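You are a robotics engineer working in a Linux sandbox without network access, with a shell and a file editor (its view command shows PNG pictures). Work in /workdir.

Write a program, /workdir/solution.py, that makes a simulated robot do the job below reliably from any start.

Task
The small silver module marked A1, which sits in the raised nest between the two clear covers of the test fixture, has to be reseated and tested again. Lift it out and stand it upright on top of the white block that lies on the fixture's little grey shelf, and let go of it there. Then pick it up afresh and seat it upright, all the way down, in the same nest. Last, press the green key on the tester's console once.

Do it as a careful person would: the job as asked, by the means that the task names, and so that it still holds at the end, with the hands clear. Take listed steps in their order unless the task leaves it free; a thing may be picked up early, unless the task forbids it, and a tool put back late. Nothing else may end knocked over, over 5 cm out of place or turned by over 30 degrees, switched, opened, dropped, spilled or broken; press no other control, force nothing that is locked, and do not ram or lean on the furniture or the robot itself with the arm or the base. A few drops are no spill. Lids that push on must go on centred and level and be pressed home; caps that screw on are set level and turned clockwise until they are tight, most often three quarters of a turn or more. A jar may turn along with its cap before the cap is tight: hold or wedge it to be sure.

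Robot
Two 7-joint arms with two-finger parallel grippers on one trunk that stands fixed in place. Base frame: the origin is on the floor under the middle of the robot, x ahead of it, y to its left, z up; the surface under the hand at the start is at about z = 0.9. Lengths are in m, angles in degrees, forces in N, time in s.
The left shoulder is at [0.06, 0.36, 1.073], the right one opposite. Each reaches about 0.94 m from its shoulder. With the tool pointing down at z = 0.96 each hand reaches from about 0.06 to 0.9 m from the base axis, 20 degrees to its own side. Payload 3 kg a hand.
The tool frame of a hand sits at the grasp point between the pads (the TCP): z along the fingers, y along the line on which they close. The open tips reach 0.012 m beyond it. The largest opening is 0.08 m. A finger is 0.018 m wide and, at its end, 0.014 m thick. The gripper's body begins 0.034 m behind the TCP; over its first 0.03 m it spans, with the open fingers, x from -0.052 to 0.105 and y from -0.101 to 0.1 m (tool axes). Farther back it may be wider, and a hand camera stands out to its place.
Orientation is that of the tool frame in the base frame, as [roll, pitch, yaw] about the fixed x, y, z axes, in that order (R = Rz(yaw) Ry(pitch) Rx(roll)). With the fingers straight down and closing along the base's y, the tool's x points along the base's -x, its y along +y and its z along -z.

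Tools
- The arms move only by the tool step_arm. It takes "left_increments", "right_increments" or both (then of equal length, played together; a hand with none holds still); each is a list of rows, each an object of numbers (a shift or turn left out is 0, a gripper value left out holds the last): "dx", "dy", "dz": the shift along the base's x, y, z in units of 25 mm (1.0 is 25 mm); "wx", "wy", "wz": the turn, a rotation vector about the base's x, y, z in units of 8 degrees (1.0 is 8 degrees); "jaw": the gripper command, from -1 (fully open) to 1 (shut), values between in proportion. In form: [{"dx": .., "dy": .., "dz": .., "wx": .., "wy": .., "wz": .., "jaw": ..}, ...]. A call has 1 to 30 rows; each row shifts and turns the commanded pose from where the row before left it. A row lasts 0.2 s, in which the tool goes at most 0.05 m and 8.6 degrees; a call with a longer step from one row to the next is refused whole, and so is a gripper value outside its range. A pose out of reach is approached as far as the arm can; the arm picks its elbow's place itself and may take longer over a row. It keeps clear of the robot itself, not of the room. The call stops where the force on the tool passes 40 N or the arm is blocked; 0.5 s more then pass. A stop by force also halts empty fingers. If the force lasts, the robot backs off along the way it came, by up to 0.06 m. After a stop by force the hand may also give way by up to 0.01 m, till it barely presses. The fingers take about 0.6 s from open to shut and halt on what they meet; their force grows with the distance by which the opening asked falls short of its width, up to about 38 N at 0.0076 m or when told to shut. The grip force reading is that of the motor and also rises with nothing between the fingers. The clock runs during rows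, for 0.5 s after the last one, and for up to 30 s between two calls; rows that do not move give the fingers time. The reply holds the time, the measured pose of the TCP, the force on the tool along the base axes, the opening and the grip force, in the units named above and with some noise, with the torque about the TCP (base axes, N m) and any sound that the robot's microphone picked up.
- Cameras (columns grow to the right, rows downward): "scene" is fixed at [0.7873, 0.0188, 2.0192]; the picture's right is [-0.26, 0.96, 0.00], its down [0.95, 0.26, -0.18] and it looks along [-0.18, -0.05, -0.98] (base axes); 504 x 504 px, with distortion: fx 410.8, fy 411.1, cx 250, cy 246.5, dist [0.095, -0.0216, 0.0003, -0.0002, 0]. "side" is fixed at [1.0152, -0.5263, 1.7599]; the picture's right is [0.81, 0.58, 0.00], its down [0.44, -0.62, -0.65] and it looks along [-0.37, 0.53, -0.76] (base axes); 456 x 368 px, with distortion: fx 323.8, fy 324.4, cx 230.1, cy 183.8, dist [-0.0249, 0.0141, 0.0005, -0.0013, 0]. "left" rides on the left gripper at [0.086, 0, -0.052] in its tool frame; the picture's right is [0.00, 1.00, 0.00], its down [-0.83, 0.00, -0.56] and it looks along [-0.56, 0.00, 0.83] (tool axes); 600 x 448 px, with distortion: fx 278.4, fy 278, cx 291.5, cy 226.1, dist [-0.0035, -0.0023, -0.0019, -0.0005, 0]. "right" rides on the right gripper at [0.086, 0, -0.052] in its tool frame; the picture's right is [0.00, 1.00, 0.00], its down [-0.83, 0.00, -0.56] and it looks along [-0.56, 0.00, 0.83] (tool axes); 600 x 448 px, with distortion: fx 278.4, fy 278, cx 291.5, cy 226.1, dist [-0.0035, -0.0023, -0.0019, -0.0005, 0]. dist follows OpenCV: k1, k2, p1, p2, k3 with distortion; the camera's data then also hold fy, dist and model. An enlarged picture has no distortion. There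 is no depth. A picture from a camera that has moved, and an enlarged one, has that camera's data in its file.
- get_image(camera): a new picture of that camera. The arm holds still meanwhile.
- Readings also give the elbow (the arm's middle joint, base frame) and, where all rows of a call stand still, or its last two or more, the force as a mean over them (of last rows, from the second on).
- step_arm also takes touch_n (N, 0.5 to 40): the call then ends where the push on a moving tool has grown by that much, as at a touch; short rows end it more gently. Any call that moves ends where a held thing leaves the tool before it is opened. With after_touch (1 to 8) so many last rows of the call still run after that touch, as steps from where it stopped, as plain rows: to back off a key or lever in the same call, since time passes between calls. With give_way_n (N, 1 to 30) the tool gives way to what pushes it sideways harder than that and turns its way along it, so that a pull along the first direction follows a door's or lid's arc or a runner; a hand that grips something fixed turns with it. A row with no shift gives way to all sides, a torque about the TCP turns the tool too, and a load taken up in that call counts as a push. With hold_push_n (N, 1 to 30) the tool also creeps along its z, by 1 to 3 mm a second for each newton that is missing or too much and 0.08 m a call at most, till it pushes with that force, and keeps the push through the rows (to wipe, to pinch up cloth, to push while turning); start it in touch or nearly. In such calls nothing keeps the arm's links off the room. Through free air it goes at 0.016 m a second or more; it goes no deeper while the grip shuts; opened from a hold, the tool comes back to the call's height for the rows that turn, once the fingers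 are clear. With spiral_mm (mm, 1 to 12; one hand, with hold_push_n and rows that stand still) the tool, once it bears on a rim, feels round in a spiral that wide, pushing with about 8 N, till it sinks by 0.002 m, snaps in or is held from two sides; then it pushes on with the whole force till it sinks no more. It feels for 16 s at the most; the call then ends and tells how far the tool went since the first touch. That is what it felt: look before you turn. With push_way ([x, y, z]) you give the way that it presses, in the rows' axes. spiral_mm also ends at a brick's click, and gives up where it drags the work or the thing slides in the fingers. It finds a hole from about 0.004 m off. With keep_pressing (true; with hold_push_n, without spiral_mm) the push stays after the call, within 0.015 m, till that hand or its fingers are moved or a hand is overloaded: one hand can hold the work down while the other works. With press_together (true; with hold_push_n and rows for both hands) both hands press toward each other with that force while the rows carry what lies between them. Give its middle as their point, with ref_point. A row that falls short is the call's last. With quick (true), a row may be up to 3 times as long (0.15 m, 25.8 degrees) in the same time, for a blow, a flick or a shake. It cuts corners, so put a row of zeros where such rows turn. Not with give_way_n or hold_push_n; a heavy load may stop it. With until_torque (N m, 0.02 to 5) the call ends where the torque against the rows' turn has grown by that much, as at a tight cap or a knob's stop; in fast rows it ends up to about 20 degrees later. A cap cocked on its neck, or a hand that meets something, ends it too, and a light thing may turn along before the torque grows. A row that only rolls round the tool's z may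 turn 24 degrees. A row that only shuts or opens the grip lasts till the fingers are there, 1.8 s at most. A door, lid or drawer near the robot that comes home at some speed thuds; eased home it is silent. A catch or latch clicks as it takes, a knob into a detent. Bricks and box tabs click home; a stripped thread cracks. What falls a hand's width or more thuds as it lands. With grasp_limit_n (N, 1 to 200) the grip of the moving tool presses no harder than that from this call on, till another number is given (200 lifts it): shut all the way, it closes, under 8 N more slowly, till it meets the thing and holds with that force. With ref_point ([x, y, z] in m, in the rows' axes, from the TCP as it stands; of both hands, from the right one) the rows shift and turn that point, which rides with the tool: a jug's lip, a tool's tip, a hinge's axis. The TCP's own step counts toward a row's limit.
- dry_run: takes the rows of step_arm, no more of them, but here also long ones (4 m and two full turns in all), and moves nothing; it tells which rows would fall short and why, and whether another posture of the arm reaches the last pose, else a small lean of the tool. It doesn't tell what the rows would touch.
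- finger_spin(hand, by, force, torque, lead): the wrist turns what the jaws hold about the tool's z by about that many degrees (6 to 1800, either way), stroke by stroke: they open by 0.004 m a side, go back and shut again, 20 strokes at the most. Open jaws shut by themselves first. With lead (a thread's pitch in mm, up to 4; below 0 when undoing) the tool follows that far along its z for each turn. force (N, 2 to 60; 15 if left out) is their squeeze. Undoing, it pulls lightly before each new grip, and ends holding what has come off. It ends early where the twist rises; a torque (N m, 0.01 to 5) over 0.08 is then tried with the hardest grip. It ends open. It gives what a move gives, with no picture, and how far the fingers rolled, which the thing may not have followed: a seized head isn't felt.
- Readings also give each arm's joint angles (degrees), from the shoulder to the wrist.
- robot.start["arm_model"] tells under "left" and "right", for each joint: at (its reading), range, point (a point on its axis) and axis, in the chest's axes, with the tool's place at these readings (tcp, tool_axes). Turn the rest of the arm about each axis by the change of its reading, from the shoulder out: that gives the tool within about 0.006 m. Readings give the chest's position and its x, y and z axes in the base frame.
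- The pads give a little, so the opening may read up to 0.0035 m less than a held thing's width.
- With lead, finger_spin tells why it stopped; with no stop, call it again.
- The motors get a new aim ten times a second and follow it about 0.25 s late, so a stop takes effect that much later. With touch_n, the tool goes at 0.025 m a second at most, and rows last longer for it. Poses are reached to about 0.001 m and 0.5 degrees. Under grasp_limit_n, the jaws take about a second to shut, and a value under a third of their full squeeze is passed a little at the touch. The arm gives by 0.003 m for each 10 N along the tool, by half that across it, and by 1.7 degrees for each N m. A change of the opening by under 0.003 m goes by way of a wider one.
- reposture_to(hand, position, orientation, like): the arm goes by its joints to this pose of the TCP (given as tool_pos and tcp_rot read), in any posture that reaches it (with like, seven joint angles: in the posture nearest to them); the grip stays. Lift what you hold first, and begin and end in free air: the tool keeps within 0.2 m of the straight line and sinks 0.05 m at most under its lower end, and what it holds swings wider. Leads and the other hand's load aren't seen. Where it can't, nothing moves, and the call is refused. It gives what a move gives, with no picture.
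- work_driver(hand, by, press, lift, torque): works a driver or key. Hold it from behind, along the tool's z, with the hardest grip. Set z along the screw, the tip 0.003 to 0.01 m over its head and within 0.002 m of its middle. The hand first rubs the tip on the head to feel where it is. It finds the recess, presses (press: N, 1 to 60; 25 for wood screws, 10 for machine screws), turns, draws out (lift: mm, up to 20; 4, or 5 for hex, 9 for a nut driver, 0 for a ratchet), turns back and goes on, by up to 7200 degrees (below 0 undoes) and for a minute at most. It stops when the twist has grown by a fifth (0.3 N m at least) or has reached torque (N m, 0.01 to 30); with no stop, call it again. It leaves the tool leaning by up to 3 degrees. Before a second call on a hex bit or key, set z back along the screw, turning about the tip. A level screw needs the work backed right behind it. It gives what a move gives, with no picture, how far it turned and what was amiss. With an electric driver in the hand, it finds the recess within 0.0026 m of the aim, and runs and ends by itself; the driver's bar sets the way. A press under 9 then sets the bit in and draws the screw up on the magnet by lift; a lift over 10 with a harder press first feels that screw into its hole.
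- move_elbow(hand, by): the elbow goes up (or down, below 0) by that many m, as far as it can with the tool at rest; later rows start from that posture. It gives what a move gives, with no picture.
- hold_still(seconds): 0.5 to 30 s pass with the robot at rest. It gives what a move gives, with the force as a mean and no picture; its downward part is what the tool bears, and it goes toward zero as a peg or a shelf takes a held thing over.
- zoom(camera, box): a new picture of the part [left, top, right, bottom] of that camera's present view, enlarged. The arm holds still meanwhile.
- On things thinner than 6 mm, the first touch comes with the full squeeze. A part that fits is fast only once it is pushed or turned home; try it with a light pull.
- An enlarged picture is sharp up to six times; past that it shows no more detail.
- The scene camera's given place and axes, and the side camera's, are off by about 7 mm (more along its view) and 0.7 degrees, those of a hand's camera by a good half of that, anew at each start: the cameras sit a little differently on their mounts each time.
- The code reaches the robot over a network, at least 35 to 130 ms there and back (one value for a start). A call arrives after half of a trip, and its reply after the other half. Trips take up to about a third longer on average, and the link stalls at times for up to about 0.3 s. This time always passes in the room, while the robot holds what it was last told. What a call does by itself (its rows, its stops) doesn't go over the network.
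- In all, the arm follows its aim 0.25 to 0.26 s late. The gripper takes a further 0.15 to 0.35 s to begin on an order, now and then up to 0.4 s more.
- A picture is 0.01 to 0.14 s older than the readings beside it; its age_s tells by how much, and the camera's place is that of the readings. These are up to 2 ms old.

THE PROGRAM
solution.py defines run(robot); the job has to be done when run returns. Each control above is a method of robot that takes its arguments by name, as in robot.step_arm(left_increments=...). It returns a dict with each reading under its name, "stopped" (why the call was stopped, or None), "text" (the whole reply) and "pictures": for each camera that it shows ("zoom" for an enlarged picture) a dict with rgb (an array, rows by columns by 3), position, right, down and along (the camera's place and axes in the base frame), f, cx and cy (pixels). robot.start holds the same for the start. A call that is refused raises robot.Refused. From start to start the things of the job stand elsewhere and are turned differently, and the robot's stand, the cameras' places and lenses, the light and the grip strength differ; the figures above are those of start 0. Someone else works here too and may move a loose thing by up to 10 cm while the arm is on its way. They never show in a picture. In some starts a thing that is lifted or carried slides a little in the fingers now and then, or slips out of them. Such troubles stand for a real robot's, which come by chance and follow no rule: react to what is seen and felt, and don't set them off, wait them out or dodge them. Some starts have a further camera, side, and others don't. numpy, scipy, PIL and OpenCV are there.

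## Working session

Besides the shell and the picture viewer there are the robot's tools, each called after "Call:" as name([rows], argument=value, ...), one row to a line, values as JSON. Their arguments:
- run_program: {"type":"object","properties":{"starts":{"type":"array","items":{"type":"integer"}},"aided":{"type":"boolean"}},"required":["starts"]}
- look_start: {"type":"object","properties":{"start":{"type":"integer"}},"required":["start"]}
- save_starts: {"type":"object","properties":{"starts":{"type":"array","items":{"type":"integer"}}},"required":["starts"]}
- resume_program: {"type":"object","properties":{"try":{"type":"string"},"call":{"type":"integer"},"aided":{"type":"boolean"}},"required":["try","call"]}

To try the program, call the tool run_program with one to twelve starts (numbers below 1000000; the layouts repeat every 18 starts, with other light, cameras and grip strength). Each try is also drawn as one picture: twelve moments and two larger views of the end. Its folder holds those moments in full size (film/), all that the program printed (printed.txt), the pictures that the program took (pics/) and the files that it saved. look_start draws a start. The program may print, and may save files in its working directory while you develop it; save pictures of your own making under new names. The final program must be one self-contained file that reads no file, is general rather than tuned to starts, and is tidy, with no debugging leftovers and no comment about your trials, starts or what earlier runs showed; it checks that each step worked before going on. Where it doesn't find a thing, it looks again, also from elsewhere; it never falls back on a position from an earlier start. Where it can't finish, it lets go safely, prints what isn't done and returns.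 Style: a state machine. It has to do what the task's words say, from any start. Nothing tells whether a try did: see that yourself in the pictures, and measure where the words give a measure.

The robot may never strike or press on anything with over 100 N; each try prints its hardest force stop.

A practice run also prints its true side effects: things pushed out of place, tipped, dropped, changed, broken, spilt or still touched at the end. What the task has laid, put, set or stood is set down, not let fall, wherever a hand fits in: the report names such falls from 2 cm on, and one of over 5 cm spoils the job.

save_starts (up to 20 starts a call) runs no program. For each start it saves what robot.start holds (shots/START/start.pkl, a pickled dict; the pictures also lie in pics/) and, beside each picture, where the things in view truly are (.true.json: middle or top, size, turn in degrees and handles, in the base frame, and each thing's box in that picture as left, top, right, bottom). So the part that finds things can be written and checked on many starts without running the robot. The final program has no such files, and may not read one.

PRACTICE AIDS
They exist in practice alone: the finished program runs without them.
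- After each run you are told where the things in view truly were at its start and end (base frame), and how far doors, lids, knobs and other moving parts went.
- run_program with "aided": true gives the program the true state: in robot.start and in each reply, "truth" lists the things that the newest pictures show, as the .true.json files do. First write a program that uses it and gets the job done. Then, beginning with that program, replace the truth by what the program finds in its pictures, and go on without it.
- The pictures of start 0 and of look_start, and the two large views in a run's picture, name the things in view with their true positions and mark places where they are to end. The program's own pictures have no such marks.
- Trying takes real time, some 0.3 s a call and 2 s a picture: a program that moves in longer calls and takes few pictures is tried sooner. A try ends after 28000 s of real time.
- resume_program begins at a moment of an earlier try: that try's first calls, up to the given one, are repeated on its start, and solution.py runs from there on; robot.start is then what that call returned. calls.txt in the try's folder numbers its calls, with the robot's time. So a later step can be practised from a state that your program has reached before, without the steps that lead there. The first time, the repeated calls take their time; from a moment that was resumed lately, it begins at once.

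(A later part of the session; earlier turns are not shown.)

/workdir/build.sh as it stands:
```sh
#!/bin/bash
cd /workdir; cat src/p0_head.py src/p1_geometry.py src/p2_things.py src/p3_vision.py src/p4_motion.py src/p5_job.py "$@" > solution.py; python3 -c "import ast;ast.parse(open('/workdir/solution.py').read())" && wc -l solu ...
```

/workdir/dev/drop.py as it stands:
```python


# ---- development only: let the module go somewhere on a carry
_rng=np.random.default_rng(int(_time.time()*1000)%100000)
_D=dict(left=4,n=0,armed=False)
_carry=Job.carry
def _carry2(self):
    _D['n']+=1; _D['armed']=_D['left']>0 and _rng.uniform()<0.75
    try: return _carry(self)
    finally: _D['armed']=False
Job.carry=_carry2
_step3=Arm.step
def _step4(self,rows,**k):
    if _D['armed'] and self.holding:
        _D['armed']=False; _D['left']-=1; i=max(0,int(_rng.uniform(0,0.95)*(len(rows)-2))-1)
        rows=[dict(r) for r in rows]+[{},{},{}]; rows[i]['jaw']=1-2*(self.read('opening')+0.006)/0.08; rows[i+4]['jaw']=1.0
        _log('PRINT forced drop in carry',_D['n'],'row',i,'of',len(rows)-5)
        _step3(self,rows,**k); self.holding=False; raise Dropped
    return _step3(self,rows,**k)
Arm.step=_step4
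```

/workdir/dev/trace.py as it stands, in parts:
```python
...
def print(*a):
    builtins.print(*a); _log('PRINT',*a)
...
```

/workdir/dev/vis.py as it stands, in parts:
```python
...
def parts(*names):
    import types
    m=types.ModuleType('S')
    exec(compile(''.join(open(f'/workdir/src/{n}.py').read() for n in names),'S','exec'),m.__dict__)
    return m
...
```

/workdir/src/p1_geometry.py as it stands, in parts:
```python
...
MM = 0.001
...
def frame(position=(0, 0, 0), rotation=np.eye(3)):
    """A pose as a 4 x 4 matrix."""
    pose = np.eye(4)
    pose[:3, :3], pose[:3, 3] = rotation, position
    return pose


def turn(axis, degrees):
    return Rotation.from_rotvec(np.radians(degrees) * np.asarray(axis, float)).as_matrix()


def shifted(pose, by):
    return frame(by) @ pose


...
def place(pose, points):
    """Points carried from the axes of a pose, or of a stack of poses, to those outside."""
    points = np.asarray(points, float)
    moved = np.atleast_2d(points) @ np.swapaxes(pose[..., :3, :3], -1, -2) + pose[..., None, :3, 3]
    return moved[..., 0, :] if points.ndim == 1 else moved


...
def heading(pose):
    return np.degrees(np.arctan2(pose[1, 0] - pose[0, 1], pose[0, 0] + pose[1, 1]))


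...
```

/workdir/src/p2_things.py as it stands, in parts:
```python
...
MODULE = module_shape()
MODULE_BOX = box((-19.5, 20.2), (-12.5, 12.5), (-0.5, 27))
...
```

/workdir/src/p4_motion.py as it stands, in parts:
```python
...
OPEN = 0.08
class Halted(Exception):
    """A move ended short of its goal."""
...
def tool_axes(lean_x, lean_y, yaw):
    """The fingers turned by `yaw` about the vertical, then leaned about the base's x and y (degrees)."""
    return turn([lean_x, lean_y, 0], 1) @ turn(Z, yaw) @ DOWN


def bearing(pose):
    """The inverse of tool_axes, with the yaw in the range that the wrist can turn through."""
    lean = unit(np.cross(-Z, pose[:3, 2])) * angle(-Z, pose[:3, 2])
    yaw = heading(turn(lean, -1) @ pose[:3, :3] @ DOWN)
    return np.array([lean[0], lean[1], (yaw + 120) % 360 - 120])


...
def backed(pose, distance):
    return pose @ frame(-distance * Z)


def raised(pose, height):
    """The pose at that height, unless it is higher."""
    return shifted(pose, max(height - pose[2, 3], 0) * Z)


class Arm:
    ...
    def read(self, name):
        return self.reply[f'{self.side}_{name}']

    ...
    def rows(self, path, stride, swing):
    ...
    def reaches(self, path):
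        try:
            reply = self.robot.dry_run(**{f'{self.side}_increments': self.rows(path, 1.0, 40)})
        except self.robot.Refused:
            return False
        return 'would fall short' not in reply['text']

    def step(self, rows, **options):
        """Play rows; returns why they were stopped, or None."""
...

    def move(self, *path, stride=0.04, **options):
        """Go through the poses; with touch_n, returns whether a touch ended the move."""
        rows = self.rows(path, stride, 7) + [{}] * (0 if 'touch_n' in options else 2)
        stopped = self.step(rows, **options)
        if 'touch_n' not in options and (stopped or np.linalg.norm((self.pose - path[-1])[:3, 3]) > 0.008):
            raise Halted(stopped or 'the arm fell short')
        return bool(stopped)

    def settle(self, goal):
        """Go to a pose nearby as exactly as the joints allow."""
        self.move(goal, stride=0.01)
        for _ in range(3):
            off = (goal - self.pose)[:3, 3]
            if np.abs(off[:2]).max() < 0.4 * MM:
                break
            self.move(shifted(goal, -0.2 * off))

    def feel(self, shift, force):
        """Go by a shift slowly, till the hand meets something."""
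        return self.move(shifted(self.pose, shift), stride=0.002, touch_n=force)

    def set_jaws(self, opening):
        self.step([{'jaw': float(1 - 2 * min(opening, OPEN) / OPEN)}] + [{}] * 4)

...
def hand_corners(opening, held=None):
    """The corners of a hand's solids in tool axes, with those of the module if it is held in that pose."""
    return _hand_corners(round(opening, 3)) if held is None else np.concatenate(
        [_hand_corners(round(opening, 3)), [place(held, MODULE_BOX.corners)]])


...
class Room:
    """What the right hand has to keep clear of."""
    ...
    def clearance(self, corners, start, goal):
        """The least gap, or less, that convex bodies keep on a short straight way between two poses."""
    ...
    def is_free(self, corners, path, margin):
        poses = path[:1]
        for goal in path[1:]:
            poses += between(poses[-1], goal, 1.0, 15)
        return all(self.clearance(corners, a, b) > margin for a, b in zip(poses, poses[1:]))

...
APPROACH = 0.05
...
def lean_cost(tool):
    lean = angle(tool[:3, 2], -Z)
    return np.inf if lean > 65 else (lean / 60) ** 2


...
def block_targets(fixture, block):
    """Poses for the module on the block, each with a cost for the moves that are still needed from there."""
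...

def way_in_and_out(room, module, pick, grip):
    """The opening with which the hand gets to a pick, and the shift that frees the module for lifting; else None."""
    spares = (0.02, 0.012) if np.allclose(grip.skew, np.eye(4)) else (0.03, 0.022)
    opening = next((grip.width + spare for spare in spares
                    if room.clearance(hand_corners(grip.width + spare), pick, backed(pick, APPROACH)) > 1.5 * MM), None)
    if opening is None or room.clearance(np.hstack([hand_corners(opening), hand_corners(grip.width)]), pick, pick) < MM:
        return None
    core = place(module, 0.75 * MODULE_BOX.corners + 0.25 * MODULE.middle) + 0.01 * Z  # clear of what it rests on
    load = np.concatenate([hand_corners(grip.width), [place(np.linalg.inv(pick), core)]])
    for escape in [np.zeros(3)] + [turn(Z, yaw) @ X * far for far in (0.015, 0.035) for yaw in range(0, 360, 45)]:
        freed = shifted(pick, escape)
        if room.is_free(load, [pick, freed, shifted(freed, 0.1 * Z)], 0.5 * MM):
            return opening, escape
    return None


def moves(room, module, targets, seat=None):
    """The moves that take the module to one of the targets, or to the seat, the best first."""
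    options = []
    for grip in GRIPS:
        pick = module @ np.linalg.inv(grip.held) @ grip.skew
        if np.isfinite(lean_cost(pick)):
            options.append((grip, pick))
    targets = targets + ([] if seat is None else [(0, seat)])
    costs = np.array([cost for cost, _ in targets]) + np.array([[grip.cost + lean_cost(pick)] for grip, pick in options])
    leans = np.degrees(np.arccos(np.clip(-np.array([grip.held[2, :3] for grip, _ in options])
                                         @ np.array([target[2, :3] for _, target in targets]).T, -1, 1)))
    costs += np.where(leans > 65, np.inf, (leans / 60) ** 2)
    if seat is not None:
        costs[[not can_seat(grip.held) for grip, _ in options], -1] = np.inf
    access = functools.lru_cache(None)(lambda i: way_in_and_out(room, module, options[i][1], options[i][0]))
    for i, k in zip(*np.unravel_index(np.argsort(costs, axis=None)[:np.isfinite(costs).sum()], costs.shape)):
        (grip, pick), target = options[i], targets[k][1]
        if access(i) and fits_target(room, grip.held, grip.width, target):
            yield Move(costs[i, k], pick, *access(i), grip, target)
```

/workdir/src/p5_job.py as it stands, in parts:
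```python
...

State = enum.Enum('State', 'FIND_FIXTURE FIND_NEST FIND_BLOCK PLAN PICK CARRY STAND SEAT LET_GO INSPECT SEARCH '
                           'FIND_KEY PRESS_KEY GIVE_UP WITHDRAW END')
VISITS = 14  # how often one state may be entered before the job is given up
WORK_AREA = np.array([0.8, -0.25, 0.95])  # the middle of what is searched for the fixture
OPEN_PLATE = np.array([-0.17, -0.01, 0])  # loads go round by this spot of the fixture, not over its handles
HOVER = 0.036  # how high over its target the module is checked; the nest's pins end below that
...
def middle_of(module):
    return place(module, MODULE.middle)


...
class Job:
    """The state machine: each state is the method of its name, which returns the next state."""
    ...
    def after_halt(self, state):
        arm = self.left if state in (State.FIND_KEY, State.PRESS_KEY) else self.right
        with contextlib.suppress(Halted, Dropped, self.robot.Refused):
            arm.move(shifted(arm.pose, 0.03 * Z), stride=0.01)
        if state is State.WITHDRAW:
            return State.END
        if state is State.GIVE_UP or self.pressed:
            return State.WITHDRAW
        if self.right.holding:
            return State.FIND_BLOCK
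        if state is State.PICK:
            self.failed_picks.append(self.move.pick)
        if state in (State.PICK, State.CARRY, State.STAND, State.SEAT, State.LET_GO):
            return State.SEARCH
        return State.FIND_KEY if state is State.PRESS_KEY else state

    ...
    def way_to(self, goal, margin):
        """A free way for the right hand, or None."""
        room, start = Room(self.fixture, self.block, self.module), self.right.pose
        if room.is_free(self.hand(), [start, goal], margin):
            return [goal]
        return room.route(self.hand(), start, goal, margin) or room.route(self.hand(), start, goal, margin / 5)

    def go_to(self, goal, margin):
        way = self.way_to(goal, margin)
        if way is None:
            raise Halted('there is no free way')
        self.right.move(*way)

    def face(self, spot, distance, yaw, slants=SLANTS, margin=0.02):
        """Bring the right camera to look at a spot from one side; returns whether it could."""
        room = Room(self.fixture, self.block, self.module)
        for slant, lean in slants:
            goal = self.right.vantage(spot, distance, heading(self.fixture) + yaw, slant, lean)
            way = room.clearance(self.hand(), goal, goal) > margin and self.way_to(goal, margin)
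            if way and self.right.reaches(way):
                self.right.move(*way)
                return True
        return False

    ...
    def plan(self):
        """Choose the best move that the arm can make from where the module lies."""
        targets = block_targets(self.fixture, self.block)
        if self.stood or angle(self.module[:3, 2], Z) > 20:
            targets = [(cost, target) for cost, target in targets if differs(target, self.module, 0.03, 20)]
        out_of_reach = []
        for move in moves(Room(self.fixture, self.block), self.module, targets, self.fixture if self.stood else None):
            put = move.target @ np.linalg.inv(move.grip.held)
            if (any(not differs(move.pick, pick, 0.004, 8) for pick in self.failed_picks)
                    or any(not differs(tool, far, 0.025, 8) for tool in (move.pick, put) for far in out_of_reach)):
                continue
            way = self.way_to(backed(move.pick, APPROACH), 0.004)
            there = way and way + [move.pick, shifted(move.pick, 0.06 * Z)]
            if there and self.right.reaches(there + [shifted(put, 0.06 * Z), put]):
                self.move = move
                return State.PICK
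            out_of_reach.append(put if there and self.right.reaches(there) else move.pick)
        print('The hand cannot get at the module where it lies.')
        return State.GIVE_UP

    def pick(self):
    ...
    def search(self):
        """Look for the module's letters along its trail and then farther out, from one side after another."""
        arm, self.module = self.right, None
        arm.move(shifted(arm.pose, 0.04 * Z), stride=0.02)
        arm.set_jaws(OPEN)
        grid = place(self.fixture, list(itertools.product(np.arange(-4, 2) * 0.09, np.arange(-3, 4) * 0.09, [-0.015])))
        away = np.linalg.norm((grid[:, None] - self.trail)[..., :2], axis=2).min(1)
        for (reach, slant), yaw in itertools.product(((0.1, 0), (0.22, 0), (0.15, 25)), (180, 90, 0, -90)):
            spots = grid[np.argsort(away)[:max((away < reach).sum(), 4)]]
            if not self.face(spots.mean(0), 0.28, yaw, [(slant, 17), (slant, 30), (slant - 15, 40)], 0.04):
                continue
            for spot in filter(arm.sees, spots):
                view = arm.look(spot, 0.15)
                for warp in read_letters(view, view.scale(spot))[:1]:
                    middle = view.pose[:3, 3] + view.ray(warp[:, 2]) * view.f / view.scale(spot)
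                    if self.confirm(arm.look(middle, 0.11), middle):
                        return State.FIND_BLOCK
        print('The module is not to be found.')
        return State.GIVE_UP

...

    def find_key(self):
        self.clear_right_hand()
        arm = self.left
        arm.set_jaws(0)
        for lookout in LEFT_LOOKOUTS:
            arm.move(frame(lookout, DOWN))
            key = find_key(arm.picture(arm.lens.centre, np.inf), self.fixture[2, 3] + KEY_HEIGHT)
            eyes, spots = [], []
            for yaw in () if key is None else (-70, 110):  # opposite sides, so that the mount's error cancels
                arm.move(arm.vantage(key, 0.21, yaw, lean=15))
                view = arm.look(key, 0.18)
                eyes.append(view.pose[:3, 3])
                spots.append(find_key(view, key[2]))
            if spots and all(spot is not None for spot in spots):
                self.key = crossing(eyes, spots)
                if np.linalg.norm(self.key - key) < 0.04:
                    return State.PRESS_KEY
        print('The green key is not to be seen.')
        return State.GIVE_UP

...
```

View /tmp/v.png

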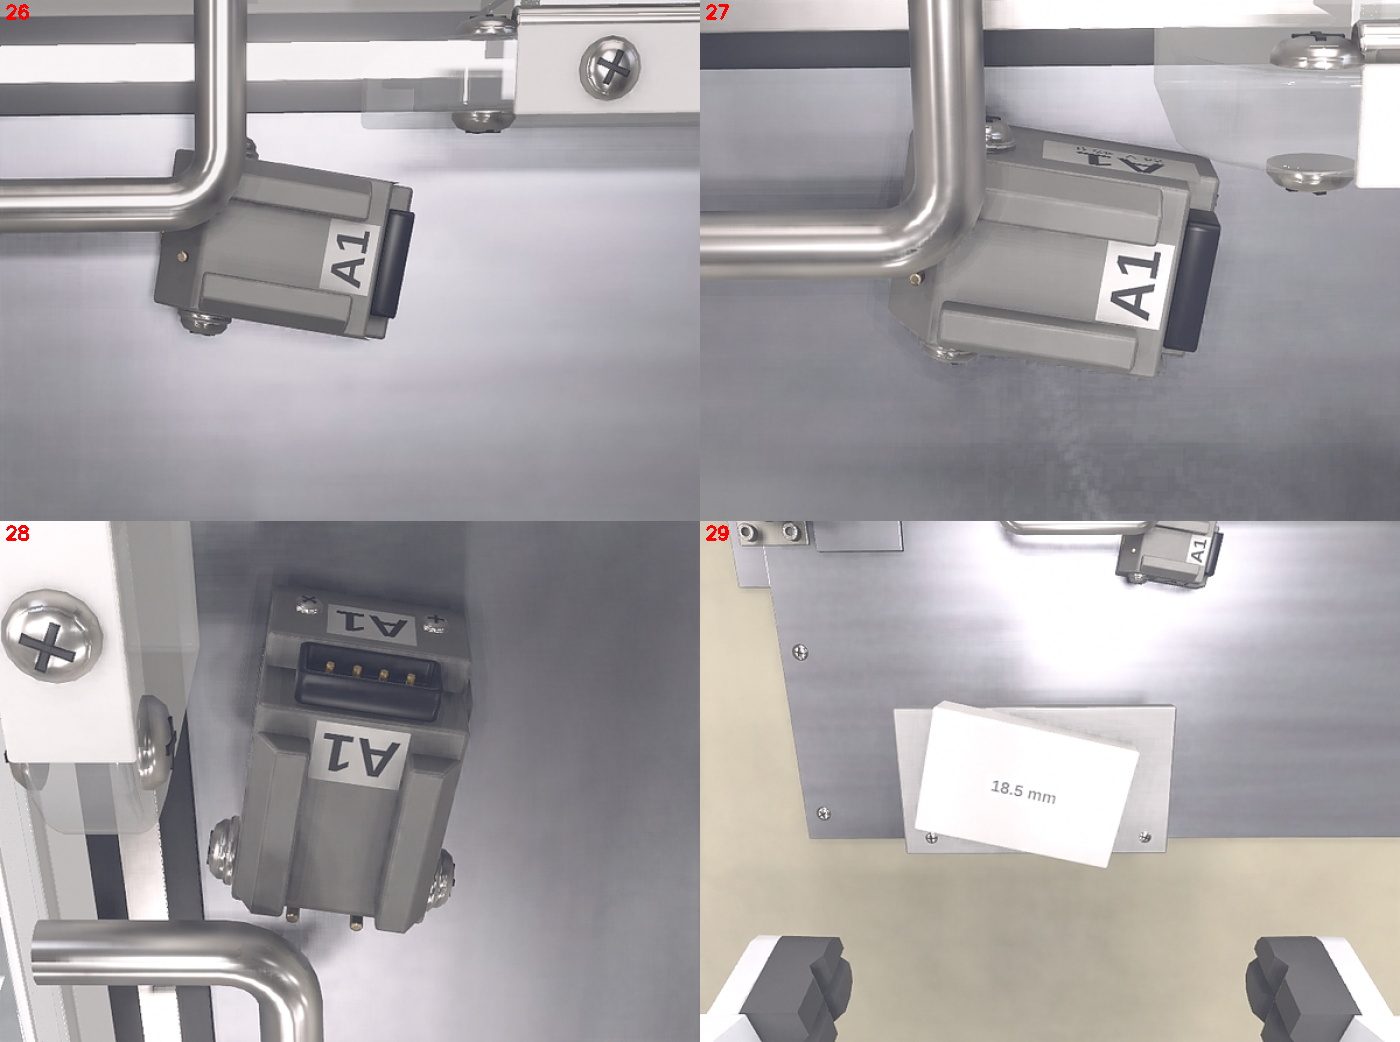

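```bash
cd /workdir && cat dev/vis.py | head -40; cat > dev/t16.py <<'EOF'
import os; os.environ['OMP_NUM_THREADS']='1'; os.environ['OPENBLAS_NUM_THREADS']='1'
import sys; sys.path.insert(0,'/workdir/dev')
from vis import *
import collections
S=parts('p0_head','p1_geometry','p2_things','p3_vision','p4_motion')
fx=S.frame([.8479,-.3291,.9475]); bl=S.frame([.6495,-.1928,.9725],S.turn(S.Z,77)); room=S.Room(fx,bl)
m=S.frame([.743,-.2558,.903],S.turn(S.Z,80.1))
out=[]
for g in S.GRIPS:
    pick=m@np.linalg.inv(g.held)@g.skew
    if not np.isfinite(S.lean_cost(pick)): continue
    op=g.width+0.012
    c=room.clearance(S.hand_corners(op),pick,S.backed(pick,S.APPROACH))
    c2=room.clearance(np.hstack([S.hand_corners(op), S.hand_corners(g.width)]), pick, pick)
    out.append((min(c,c2),c,c2,g,pick))
out.sort(key=lambda e:-e[0])
for _,c,c2,g,pick in out[:25]:
    print(f'{c*1000:.1f} {c2*1000:.1f} w {g.width} cost {g.cost:.2f} skew {not np.allclose(g.skew,np.eye(4))}',np.round(S.bearing(pick)),np.round((pick[:3,3]-fx[:3,3])*1000),S.way_in_and_out(room,m,pick,g))
EOF
python3 dev/t16.py
```

```text
import numpy as np, cv2, pickle
def load(run):
    return pickle.load(open(f'/workdir/runs/{run}/out.pkl','rb'))
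def pic(r): return list(r['pictures'].values())[0]
def overlay(S,view,shape,pose,k=1,gamma=0.8):
    im=np.clip(255*(view.rgb[...,::-1]/255.)**gamma,0,255).astype(np.uint8)
    if k!=1: im=cv2.resize(im,None,fx=k,fy=k,interpolation=cv2.INTER_CUBIC)
    im=np.ascontiguousarray(im)
    ch=shape.visible(pose,view)
    if len(ch):
        px,_=view.outline(shape,pose,ch)
        _,_,clear=view.match(shape,pose,ch,2.5)
        for p,c in zip(px,clear):
            q=((p+0.5)*k-0.5)*16
            cv2.circle(im,(int(q[0]),int(q[1])),14,(0,255,0) if c>0.5 else (0,0,255),-1,cv2.LINE_AA,4)
    return im
def ortho(S,view,pose,origin,u,v,ur,vr,k=14,gamma=0.7,step=2):
    "orthophoto of the plane origin+a*u+b*v (mm, object axes), v up"
    a=np.arange(ur[0],ur[1],1/k); b=np.arange(vr[1],vr[0],-1/k)
    P=(np.array(origin)+a[None,:,None]*np.array(u)+b[:,None,None]*np.array(v))*0.001
    px=view.project(S.place(pose,P.reshape(-1,3))).reshape(len(b),len(a),2).astype(np.float32)
    im=cv2.remap(view.rgb[...,::-1].copy(),px[...,0],px[...,1],cv2.INTER_CUBIC)
    im=np.clip(255*(im/255.)**gamma,0,255).astype(np.uint8)
    for x in range(int(np.ceil(ur[0]/step))*step,int(ur[1]),step):
        c=int(round((x-ur[0])*k))
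        if x%(2*step)==0: cv2.putText(im,str(x),(c-8,10),0,0.36,(0,255,255),1)
        for y in range(int(np.ceil(vr[0]/step))*step,int(vr[1]),step):
            r=int(round((vr[1]-y)*k)); cv2.circle(im,(c,r),1 if x%(2*step)==0 and y%(2*step)==0 else 0,(0,0,255),-1)
            if y%(2*step)==0: cv2.putText(im,str(y),(0,r+4),0,0.36,(0,255,255),1)
    return im
def grid(ims,cols):
    h=max(i.shape[0] for i in ims); w=max(i.shape[1] for i in ims)
    ims=[np.pad(i,((0,h-i.shape[0]),(0,w-i.shape[1]),(0,0))) for i in ims]
    while len(ims)%cols: ims.append(np.zeros_like(ims[0]))
    return np.vstack([np.hstack(ims[i:i+cols]) for i in range(0,len(ims),cols)])
def parts(*names):
    import types
    m=types.ModuleType('S')
    exec(compile(''.join(open(f'/workdir/src/{n}.py').read() for n in names),'S','exec'),m.__dict__)
    return m
0.2 0.2 w 0.04 cost 2.45 skew True [ -0.  -2. 190.] [-114.   75.  -22.] None
0.2 0.2 w 0.04 cost 2.45 skew True [-0. -2. 10.] [-114.   75.  -22.] None
0.2 0.2 w 0.04 cost 3.45 skew True [-12.  -4. 190.] [-114.   75.  -22.] None
-0.7 -0.7 w 0.04 cost 2.20 skew True [ -0.  -2. 190.] [-114.   75.  -27.] None
-1.8 -1.8 w 0.04 cost 3.20 skew True [-10.  11.  11.] [-112.   75.  -25.] None
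-2.0 -2.0 w 0.04 cost 3.45 skew True [-10.  11.  11.] [-111.   75.  -20.] None
-1.1 -2.2 w 0.04 cost 2.85 skew True [-12.  -4. 190.] [-105.   74.  -22.] None
-2.7 -2.7 w 0.04 cost 2.85 skew True [-12.  -4.  10.] [-105.   74.  -22.] None
-1.7 -2.7 w 0.04 cost 1.85 skew True [ -0.  -2. 190.] [-105.   74.  -22.] None
-1.7 -2.7 w 0.04 cost 1.85 skew True [-0. -2. 10.] [-105.   74.  -22.] None
-1.7 -2.7 w 0.04 cost 1.60 skew True [ -0.  -2. 190.] [-105.   74.  -27.] None
-2.7 -2.7 w 0.04 cost 1.60 skew True [-0. -2. 10.] [-105.   74.  -27.] None
-2.8 -2.8 w 0.04 cost 2.60 skew True [-12.  -4. 190.] [-105.   74.  -27.] None
-3.0 -3.0 w 0.04 cost 3.45 skew True [-12.  -4.  10.] [-114.   75.  -22.] None
-3.0 -3.0 w 0.04 cost 2.20 skew True [-0. -2. 10.] [-114.   75.  -27.] None
-3.1 -3.1 w 0.04 cost 3.20 skew True [-12.  -4. 190.] [-114.   75.  -27.] None
-3.4 -3.4 w 0.04 cost 1.65 skew False [ -3. -17. 170.] [-117.   76.  -25.] None
-3.3 -4.4 w 0.04 cost 3.45 skew True [-15. -19. 188.] [-100.   73.  -19.] None
-4.9 -4.9 w 0.04 cost 2.65 skew True [ 11.  -4. 170.] [-114.   75.  -22.] None
-3.9 -5.0 w 0.04 cost 2.20 skew True [ -3. -17. 190.] [-99.  73. -24.] None
-3.9 -5.0 w 0.04 cost 2.45 skew True [ -3. -17. 190.] [-100.   73.  -19.] None
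-5.0 -5.0 w 0.04 cost 3.20 skew True [-15. -19. 188.] [-99.  73. -24.] None
-5.1 -5.1 w 0.04 cost 2.40 skew True [ 11.  -4. 170.] [-114.   75.  -27.] None
-5.1 -5.1 w 0.04 cost 2.45 skew True [ -3. -17. 190.] [-97.  72. -29.] None
-5.5 -5.5 w 0.04 cost 2.65 skew True [  9. -19. 172.] [-117.   76.  -25.] None
```

```bash
cd /workdir && tail -12 runs/016_start7/calls.txt | cut -c1-150; ls shots | head -30; grep "find_nest" runs/016_start7/log.txt
```

```text
92 155.6 s zoom
93 156.4 s dry_run
94 158.2 s step_arm
95 158.2 s zoom
96 159.7 s dry_run
97 163.4 s step_arm
98 163.5 s zoom
99 164.9 s dry_run
100 168.7 s step_arm
101 168.8 s zoom
102 181.4 s step_arm
103 182.8 s step_arm
0
1
10
11
12
13
14
15
16
17
2
3
4
5
6
7
8
9
> find_nest t 0.0
< find_nest FIND_BLOCK 37s [ 847.4 -329.4  947.5][ 0.   0.  -0.2] mount [0.1 1.4 2.5][-0.3 -0.5  0.2]
```

```bash
cd /workdir && cp -r src src_016 && python3 - <<'EOF'
import re
p='src/p4_motion.py'; s=open(p).read()
old=s[s.index("def way_in_and_out"):s.index("def moves(")]
new='''def level_shifts(*lengths):
    return [turn(Z, yaw) @ X * length for length in lengths for yaw in range(0, 360, 45)]


def with_load(opening, tool, module):
    """The corners of a hand's solids and of the module's core, raised clear of what it rests on."""
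    core = place(module, 0.75 * MODULE_BOX.corners + 0.25 * MODULE.middle) + 0.006 * Z
    return np.concatenate([hand_corners(opening), [place(np.linalg.inv(tool), core)]])


def way_in_and_out(room, module, pick, grip):
    """The opening with which the hand gets to a pick, and the shift that frees the module for lifting; else None."""
    spares = (0.02, 0.012) if np.allclose(grip.skew, np.eye(4)) else (0.03, 0.022)
    opening = next((grip.width + spare for spare in spares
                    if room.clearance(hand_corners(grip.width + spare), pick, backed(pick, APPROACH)) > 1.5 * MM), None)
    if opening is None or room.clearance(np.hstack([hand_corners(opening), hand_corners(grip.width)]), pick, pick) < MM:
        return None
    load = with_load(grip.width, pick, module)
    for escape in [np.zeros(3)] + level_shifts(0.015, 0.035):
        freed = shifted(pick, escape)
        if room.is_free(load, [pick, freed, shifted(freed, 0.1 * Z)], 0.5 * MM):
            return opening, escape
    return None


def slides(room, module, spot):
    """Ways to slide the module toward a spot under the shut fingers: the tool's pose on it, and the shift."""
    corners = place(module, MODULE_BOX.corners)
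    top = np.array([*corners.mean(0)[:2], corners[:, 2].max()])
    shifts = sorted(level_shifts(0.04), key=lambda shift: np.linalg.norm(top + shift - spot))[:4]
    leans = [(0, 0), (0, -25), (0, 25), (-25, 0), (25, 0), (0, 45), (45, 0)]
    for aside, lean, yaw in itertools.product([np.zeros(3)] + level_shifts(0.007, 0.014), leans, (180, 90, 0)):
        touch = backed(frame(top + aside, tool_axes(*lean, yaw)), 0.012)
        if room.is_free(hand_corners(0), [backed(touch, APPROACH), touch], 1.5 * MM):
            for shift in shifts:
                there = shifted(touch, shift)
                if room.is_free(with_load(0, touch, module), [touch, there], 0.5 * MM):
                    yield touch, shift


'''
s=s.replace(old,new); open(p,'w').write(s)
EOF
cat > dev/t15.py <<'EOF'
import os; os.environ['OMP_NUM_THREADS']='1'; os.environ['OPENBLAS_NUM_THREADS']='1'
import sys; sys.path.insert(0,'/workdir/dev')
from vis import *
import itertools,time,multiprocessing as mp
S=parts('p0_head','p1_geometry','p2_things','p3_vision','p4_motion')
fx=S.frame([.8479,-.3291,.9475]); bl=S.frame([.649,-.179,.9724],S.turn(S.Z,90)); room=S.Room(fx,bl)
RESTS=dict(up=np.eye(3),l=S.turn(S.X,90),r=S.turn(S.X,-90),down=S.turn(S.X,180),a=S.turn(S.Y,90),b=S.turn(S.Y,-90))
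def one(k):
    rng=np.random.default_rng(k)
    while True:
        name=rng.choice(list(RESTS),p=[.35,.2,.2,.11,.07,.07]); A=S.turn(S.Z,rng.uniform(0,360))@RESTS[name]
        c=S.MODULE_BOX.corners@A.T; foot=np.array([*c.mean(0)[:2],c[:,2].min()])
        xy=np.array([rng.uniform(-.24,-.09),rng.uniform(.04,.17)])
        m=fx@S.frame(np.array([*xy,-.0444])-foot,A)
        if room.clearance(np.array([S.MODULE_BOX.corners]),m,m)>0: break
    t=time.time(); hist=[]
    for n in range(5):
        mv=next(S.moves(room,m,S.block_targets(fx,bl)),None)
        if mv: break
        sl=next(S.slides(room,m,S.place(fx,[-.17,-.01,-.02])),None)
        if sl is None: break
        hist.append((np.round(S.bearing(sl[0])).tolist(),np.round(sl[1][:2]*1000).tolist())); m=S.shifted(m,sl[1])
    return name,np.round(xy*1000),round(S.heading(S.frame(rotation=A@RESTS[name].T))),mv and round(mv.cost,1),round(time.time()-t),hist
if __name__=='__main__':
    with mp.Pool(2) as p: r=p.map(one,range(70))
    print(sum(x[3] is None for x in r),'of',len(r),'max time',max(x[4] for x in r))
    for x in sorted((x for x in r if x[3] is None or x[5]),key=lambda x:x[1][0]): print(*x)
EOF
time python3 dev/t15.py
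```

```text
9 of 70 max time 9
up [-222.  108.] 166 4.4 4 [([0.0, -25.0, 180.0], [-28.0, -28.0])]
r [-210.  106.] -3 None 4 []
up [-204.  125.] -46 None 3 []
a [-199.  121.] 28 None 3 []
up [-192.  143.] -5 None 3 []
l [-181.  121.] -146 None 3 []
up [-179.  166.] 93 None 4 []
l [-163.  130.] -146 6.9 8 [([0.0, -0.0, 180.0], [-0.0, -40.0]), ([0.0, 25.0, 0.0], [-0.0, -40.0])]
down [-158.  167.] -60 9.1 9 [([0.0, -0.0, 180.0], [-0.0, -40.0]), ([0.0, -0.0, 180.0], [-0.0, -40.0])]
down [-135.  152.] 130 11.1 9 [([0.0, -0.0, 90.0], [-0.0, -40.0]), ([0.0, -0.0, 90.0], [-0.0, -40.0])]
l [-134.  163.] -89 6.9 5 [([0.0, -0.0, 180.0], [-0.0, -40.0])]
l [-132.  122.] 90 6.0 5 [([0.0, -0.0, 90.0], [-0.0, -40.0])]
up [-120.  116.] 85 3.8 4 [([0.0, -0.0, 90.0], [-0.0, -40.0])]
r [-120.   63.] 136 6.3 3 [([0.0, -0.0, 180.0], [-28.0, -28.0])]
up [-117.  130.] -120 4.6 8 [([0.0, -0.0, 90.0], [-0.0, -40.0]), ([0.0, -0.0, 180.0], [-28.0, -28.0])]
up [-116.   93.] 152 5.3 5 [([0.0, -0.0, 90.0], [-0.0, -40.0])]
down [-111.  131.] 158 10.8 8 [([0.0, -0.0, 90.0], [-0.0, -40.0])]
r [-110.  136.] -170 6.8 6 [([0.0, -0.0, 90.0], [-0.0, -40.0]), ([0.0, -0.0, 180.0], [-28.0, -28.0])]
r [-109.  151.] 8 6.9 8 [([0.0, -0.0, 90.0], [-0.0, -40.0]), ([0.0, -0.0, 90.0], [-0.0, -40.0])]
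up [-106.   92.] 143 4.4 3 [([0.0, -0.0, 180.0], [-28.0, -28.0])]
l [-104.   73.] -155 7.7 5 [([0.0, -25.0, 180.0], [-0.0, -40.0])]
up [-100.  163.] 165 None 3 []
r [-95. 127.] -10 None 4 []
up [-91. 142.] 70 None 4 []
real	1m33.279s
user	2m15.791s
sys	0m0.655s
```

```bash
cd /workdir && python3 - <<'EOF'
p='src/p5_job.py'; s=open(p).read()
def rep(a,b):
    global s
    assert s.count(a)==1,(a,s.count(a)); s=s.replace(a,b)
rep("""'FIND_FIXTURE FIND_NEST FIND_BLOCK PLAN PICK CARRY STAND SEAT LET_GO INSPECT SEARCH '
                           'FIND_KEY""","""'FIND_FIXTURE FIND_NEST FIND_BLOCK PLAN PICK CARRY STAND SEAT LET_GO INSPECT SEARCH '
                           'SLIDE FIND_KEY""")
rep("OPEN_PLATE = np.array([-0.17, -0.01, 0])  # loads go round by this spot of the fixture, not over its handles",
    "OPEN_PLATE = np.array([-0.17, -0.01, 0])  # a spot of the fixture with room round it for the hand")
rep("""        arm = self.left if state in (State.FIND_KEY, State.PRESS_KEY) else self.right
        with contextlib.suppress(Halted, Dropped, self.robot.Refused):
            arm.move(shifted(arm.pose, 0.03 * Z), stride=0.01)
""","""        try:
            self.rise(self.left if state in (State.FIND_KEY, State.PRESS_KEY) else self.right)
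        except Dropped:
            state = State.WITHDRAW if state is State.WITHDRAW else State.CARRY
""")
rep("if state in (State.PICK, State.CARRY, State.STAND, State.SEAT, State.LET_GO):","if state in (State.PICK, State.CARRY, State.STAND, State.SEAT, State.LET_GO, State.SLIDE):")
rep("""    def face(self, spot,""","""    def rise(self, arm):
        \"\"\"Lift a hand clear, as far as it goes, and bring the right wrist to an easy bend.\"\"\"
        with contextlib.suppress(Halted, self.robot.Refused):
            arm.move(shifted(arm.pose, 0.03 * Z), stride=0.015)
        if arm is self.right and self.fixture is not None:
            spot = raised(arm.pose, self.fixture[2, 3] + 0.1)[:3, 3]
            with contextlib.suppress(Halted, self.robot.Refused):
                self.go_to(frame(spot, tool_axes(0, -17, bearing(arm.pose)[2])), 0.01)

    def face(self, spot,""")
rep("""        arm.move(shifted(arm.pose, 0.04 * Z), stride=0.02)
        arm.set_jaws(OPEN)
""","""        self.rise(arm)
        arm.set_jaws(OPEN)
""")
rep("""        print('The hand cannot get at the module where it lies.')
        return State.GIVE_UP
""","""        print('The fingers cannot get round the module where it lies.')
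        return State.SLIDE if self.module[2, 3] < self.fixture[2, 3] - 0.01 else State.GIVE_UP
""")
rep("""    def find_key(self):
        self.clear""","""    def slide(self):
        \"\"\"Slide the module toward the open part of the plate, under the tips of the shut fingers.\"\"\"
        arm, self.trail = self.right, [middle_of(self.module)]
        arm.set_jaws(0)
        for touch, shift in slides(Room(self.fixture, self.block), self.module, place(self.fixture, OPEN_PLATE)):
            way = self.way_to(backed(touch, APPROACH), 0.004)
            if way and arm.reaches(way + [touch, shifted(touch, shift)]):
                arm.move(*way, backed(touch, 0.02))
                if arm.feel(0.025 * touch[:3, 2], 3):
                    arm.step(arm.rows([shifted(arm.pose, shift)], 0.003, 7), hold_push_n=5, push_way=[0, 0, -1])
                arm.move(backed(arm.pose, APPROACH), stride=0.015)
                self.failed_picks = []
                return State.SEARCH
        print('The module is out of the hand\\'s reach.')
        return State.GIVE_UP

    def find_key(self):
        self.clear""")
open(p,'w').write(s)
EOF
cat > dev/resume7.py <<'EOF'


def run(robot):
    live=robot.start
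    class R:
        def __getattr__(s,n): return getattr(robot,n)
    r=R(); r.start=pickle.load(open('/workdir/shots/7/start.pkl','rb'))
    job=Job(r); job.right.reply=job.left.reply=robot.hold_still(seconds=0.5)
    job.right.camera.mount=pickle.load(open('/workdir/runs/016_start7/view029.pkl','rb'))['mount']
    job.fixture=frame([.8474,-.3294,.9475],turn(Z,-.2)); job.block=frame([.6495,-.1928,.9725],turn(Z,77)); job.module=frame([.743,-.2558,.903],turn(Z,80.1))
    job.searched=True
    Job.find_fixture=lambda self: State.PLAN
    job.run()
EOF
./build.sh dev/trace.py dev/resume7.py
```

```text
1319 solution.py
```

Call:
resume_program(try="016_start7", call=101)

```text
start 7: the program ran to its end; ended at 313 s after 78 calls; force stops 0; side effects: none; picture: runs/017_start7/film.png
truly, at the start (base frame, m): small silver module middle [0.848, -0.329, 0.96], turned 90.0 degrees; white setting block middle [0.65, -0.193, 0.964], turned 77.0 degrees; green test key middle [0.792, 0.315, 0.963], slid to -0.0 (shut 0.0, open 0.004); small silver module middle [0.605, 0.353, 0.918], turned 93.0 degrees; small silver module middle [0.605, 0.298, 0.918], turned 91.0 degrees; small silver module middle [0.605, 0.243, 0.918], turned 89.0 degrees; small silver module middle [0.665, 0.298, 0.918], turned 92.0 degrees; small silver module middle [0.665, 0.243, 0.918], turned 90.0 degrees; black module tray middle [0.635, 0.271, 0.906], turned 90.0 degrees; small silver module middle [0.605, 0.188, 0.918], turned 87.0 degrees; blue program key middle [0.792, 0.263, 0.963], slid to -0.0 (shut 0.0, open 0.004); green circuit board middle [0.606, 0.452, 0.91], turned 93.0 degrees; small silver module middle [0.665, 0.188, 0.918], turned 88.0 degrees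; yellow insulation key middle [0.792, 0.211, 0.963], slid to -0.0 (shut 0.0, open 0.004); right clamp lever middle [0.765, -0.08, 0.957], turned to -0.0 degrees (shut 0.0, open 59.0); green circuit board middle [0.606, 0.526, 0.91], turned 94.0 degrees
truly, at the end (base frame, m): small silver module middle [0.847, -0.33, 0.96], turned 90.0 degrees; white setting block middle [0.65, -0.193, 0.964], turned 77.0 degrees; green test key middle [0.792, 0.315, 0.963], slid to -0.0 (shut 0.0, open 0.004); small silver module middle [0.605, 0.353, 0.918], turned 93.0 degrees; small silver module middle [0.605, 0.298, 0.918], turned 91.0 degrees; small silver module middle [0.605, 0.243, 0.918], turned 89.0 degrees; small silver module middle [0.665, 0.298, 0.918], turned 92.0 degrees; green circuit board middle [0.606, 0.452, 0.91], turned 93.0 degrees; black module tray middle [0.635, 0.271, 0.906], turned 90.0 degrees; small silver module middle [0.665, 0.243, 0.918], turned 90.0 degrees; small silver module middle [0.605, 0.188, 0.918], turned 87.0 degrees; green circuit board middle [0.606, 0.526, 0.91], turned 94.0 degrees; blue program key middle [0.792, 0.263, 0.963], slid to -0.0 (shut 0.0, open 0.004); right clamp lever middle [0.765, -0.08, 0.957], turned to -0.0 degrees (shut 0.0, open 59.0); small silver module middle [0.665, 0.188, 0.918], turned 88.0 degrees; blue board tray middle [0.635, 0.526, 0.904], turned 90.0 degrees
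truly, parts that move: green test key slides from 0 (shut) to 4 (open) mm: -0 at the start, -0 to 4 on the way, -0 at the end; blue program key slides from 0 (shut) to 4 (open) mm: -0 at the start, -0 to -0 on the way, -0 at the end; yellow insulation key slides from 0 (shut) to 4 (open) mm: -0 at the start, -0 to -0 on the way, -0 at the end; right clamp lever turns from 0 (shut) to 59 (open) degrees: -0 at the start, -0 to -0 on the way, -0 at the end; insulation test cover turns from 0 (shut) to 100 (open) degrees: -0 at the start, -0 to -0 on the way, -0 at the end; programming cover turns from 0 (shut) to 100 (open) degrees: -0 at the start, -0 to -0 on the way, -0 at the end; test probe slides from 0 (shut) to 12 (open) mm: -0 at the start, -0 to -0 on the way, -0 at the end; right clamp bar turns from -3 (shut) to 90 (open) degrees: -1 at the start, -1 to -1 on the way, -1 at the end
The fingers cannot get round the module where it lies.
PRESS_KEY was cut short: the arm fell short
The module is reseated and the green key pressed.
```

```bash
cd /workdir; grep -v "picture\|unreachable" runs/017_start7/log.txt | cut -c1-190 | head -40; echo ...; tail -22 runs/017_start7/log.txt | cut -c1-190
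```

```text
> plan t 169.9
PRINT The fingers cannot get round the module where it lies.
< plan SLIDE 3s None
> slide t 169.9
   step right 5  [ 644.9 -202.  1085. ] [ -0. -17. 180.] F [0.5, 0.2, -0.4] op 0.0  
   step right 7  [ 733.6 -244.   959. ] [  0.   0. 180.] F [1.4, 0.1, -0.4] op 0.0  
   step right 13 {'touch_n': 3} [ 735.1 -246.8  942. ] [  0.   0. 180.] F [-0.1, -0.2, 0.0] op 0.0 stopped in row 13 (right hand): the force on the tool changed by as much as was asked; the 
   step right 14 {'hold_push_n': 5, 'push_way': [0, 0, -1]} [ 707.1 -274.4  941.6] [  0.  -0. 180.] F [0.6, 1.2, 5.2] op 0.0  
   step right 6  [ 706.  -275.5  988.2] [  0.  -0. 180.] F [0.0, -0.3, -0.3] op 0.0  
< slide SEARCH 10s 
> search t 185.0
   step right 5  [ 707.3 -275.  1017.8] [  0.  -0. 180.] F [0.6, -0.1, -0.8] op 0.0  
   step right 5  [ 705.5 -274.3 1048.3] [  0. -17. 180.] F [-0.5, -0.3, -0.7] op 0.0  
   step right 5  [ 705.5 -274.1 1048.2] [  0. -17. 180.] F [-0.6, 0.3, 0.1] op 0.0798  
   step right 4  [ 727.3 -283.9 1124.3] [  0. -17. 180.] F [0.2, 0.3, -0.9] op 0.0798  
   module [ 715.4 -284.5  903.4][ 0.4  0.6 80.3] 0.89
   step right 6  [ 698.7 -286.4 1004. ] [ -0. -17. 180.] F [-0.2, 0.8, -1.0] op 0.0798  
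   module [ 715.6 -284.5  903. ][ 0.2  0.2 80.2] 0.86
   step right 15  [ 691.8 -291.8 1000.2] [  0. -17.  90.] F [-0.5, -0.3, 0.3] op 0.0798  
   module [ 715.7 -284.1  902.9][ 0.2 -0.3 80.7] 0.81
< search FIND_BLOCK 18s [ 715.6 -284.4  903.2][ 0.3  0.  80.4]
> find_block t 200.4
   step right 15  [ 644.6 -202.9 1084.8] [  0. -17. 180.] F [0.1, -0.6, -0.1] op 0.0798  
   search [ 649.4 -193.1  972.2][ 0.  -0.3 77. ] 0.94
< find_block PLAN 7s [ 649.4 -193.1  972.2][ 0.  0. 77.]
> plan t 205.5
< plan PICK 3s cost 3.80 pick [ -0.  -2. 170.] open 0.06 esc [0. 0. 0.] put [-2.  0. 90.] target [ 649.1 -193.1  972.7][ 0.   0.  -0.2]
> pick t 205.5
   step right 6  [ 714.3 -286.   973.3] [ -0.  -2. 170.] F [-0.3, -0.7, -0.2] op 0.0798  
   step right 5  [ 714.2 -286.   973.2] [ -0.  -2. 170.] F [0.3, -0.4, -0.7] op 0.06  
   module [ 716.2 -284.6  903. ][-0.8  0.3 80.4] 0.85
   step right 5  [ 714.6 -283.2  949.8] [ -0.  -2. 170.] F [-0.2, 0.4, 0.5] op 0.06  
   step right 3  [ 714.4 -283.5  951.1] [ -0.  -2. 170.] F [0.2, 0.6, 0.9] op 0.06  
   step right 3  [ 714.5 -283.3  950.3] [ -1.  -2. 170.] F [0.1, -0.2, -0.2] op 0.06  
   step right 3  [ 715.5 -284.3  950.1] [ -0.  -2. 170.] F [-0.3, 0.2, -0.4] op 0.06  
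   step right 15 {'touch_n': 6} [ 717.7 -283.3  921.2] [ -0.  -2. 170.] F [-0.2, -0.1, 0.5] op 0.06  
   step right 5  [ 717.6 -283.2  921.3] [ -0.  -2. 170.] F [-0.8, 0.8, -0.2] op 0.0393  
   step right 5  [ 718.2 -283.4  941.2] [ -0.  -2. 170.] F [0.1, 0.2, 0.5] op 0.0393  
< pick CARRY 13s 
> carry t 226.6
...
   module [ 847.4 -329.4  948.1][0.5 0.4 0.2] 0.85
< inspect FIND_KEY 3s [ 847.4 -329.4  948.1][0.  0.  0.2]
> find_key t 278.1
   step right 28  [ 591.4 -273.4 1245.4] [ 0. -0. -0.] F [-0.3, 0.0, 0.3] op 0.0424  
   step left 5  [ 549.4  357.8 1250.1] [-0. -0.  0.] F [-0.1, 0.9, -0.4] op 0.0001  
   step left 3  [ 550.4  359.9 1250. ] [-0. -0.  0.] F [0.8, 0.1, -0.1] op 0.0001  
   picture 12
   step left 13  [ 748.5  333.5 1079.7] [  0. -15. -70.] F [-0.1, -1.1, 0.2] op 0.0001  
   picture 13
   step left 28  [ 766.1  273.2 1080.4] [  0. -15. 110.] F [-0.2, 0.7, -0.6] op 0.0001  
   picture 14
< find_key PRESS_KEY 14s [0.79290257 0.31409457 0.95958962]
> press_key t 285.5
   step left 20  [ 794.4  317.  1002.1] [  0. -10.   0.] F [0.1, 0.5, -0.1] op 0.0001  
   step left 14 {'hold_push_n': 7, 'push_way': [0, 0, -1]} [793.6 317.  976.9] [  0. -10.   0.] F [-1.6, 0.8, 6.8] op 0.0001  click
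   step left 5  [ 791.5  312.1 1063. ] [  0. -10.   0.] F [0.5, 0.8, 0.1] op 0.0001  
PRINT PRESS_KEY was cut short: the arm fell short
   step left 5  [ 792.9  315.6 1096.2] [  0. -10.   0.] F [0.7, 0.9, -0.5] op 0.0001  
> withdraw t 285.5
   step left 11  [ 552.1  358.7 1250.7] [-0. -0. -0.] F [-0.4, 0.4, -1.1] op 0.0001  
< withdraw END 2s 
PRINT The module is reseated and the green key pressed.
```

```bash
cd /workdir && python3 - <<'EOF'
p='src/p4_motion.py'; s=open(p).read()
old=s[s.index("    def move(self"):s.index("    def settle(")]
new='''    def move(self, *path, stride=0.04):
        """Go through the poses, with a second try at the last one."""
        for poses in (path, path[-1:]):
            stopped = self.step(self.rows(poses, stride, 7) + [{}] * 2)
            if stopped:
                raise Halted(stopped)
            if np.linalg.norm((self.pose - path[-1])[:3, 3]) < 0.008:
                return
        raise Halted('the arm fell short')

'''
s=s.replace(old,new)
old=s[s.index("    def feel(self"):s.index("    def set_jaws(")]
new='''    def feel(self, shift, force):
        """Go by a shift slowly; returns whether the hand met something on the way."""
        return bool(self.step(self.rows([shifted(self.pose, shift)], 0.002, 7), touch_n=force))

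'''
s=s.replace(old,new); open(p,'w').write(s)
EOF
grep -n "touch_n" src/*.py; ./build.sh dev/trace.py dev/drop.py
```

```text
src/p4_motion.py:111:        return bool(self.step(self.rows([shifted(self.pose, shift)], 0.002, 7), touch_n=force))
1328 solution.py
```

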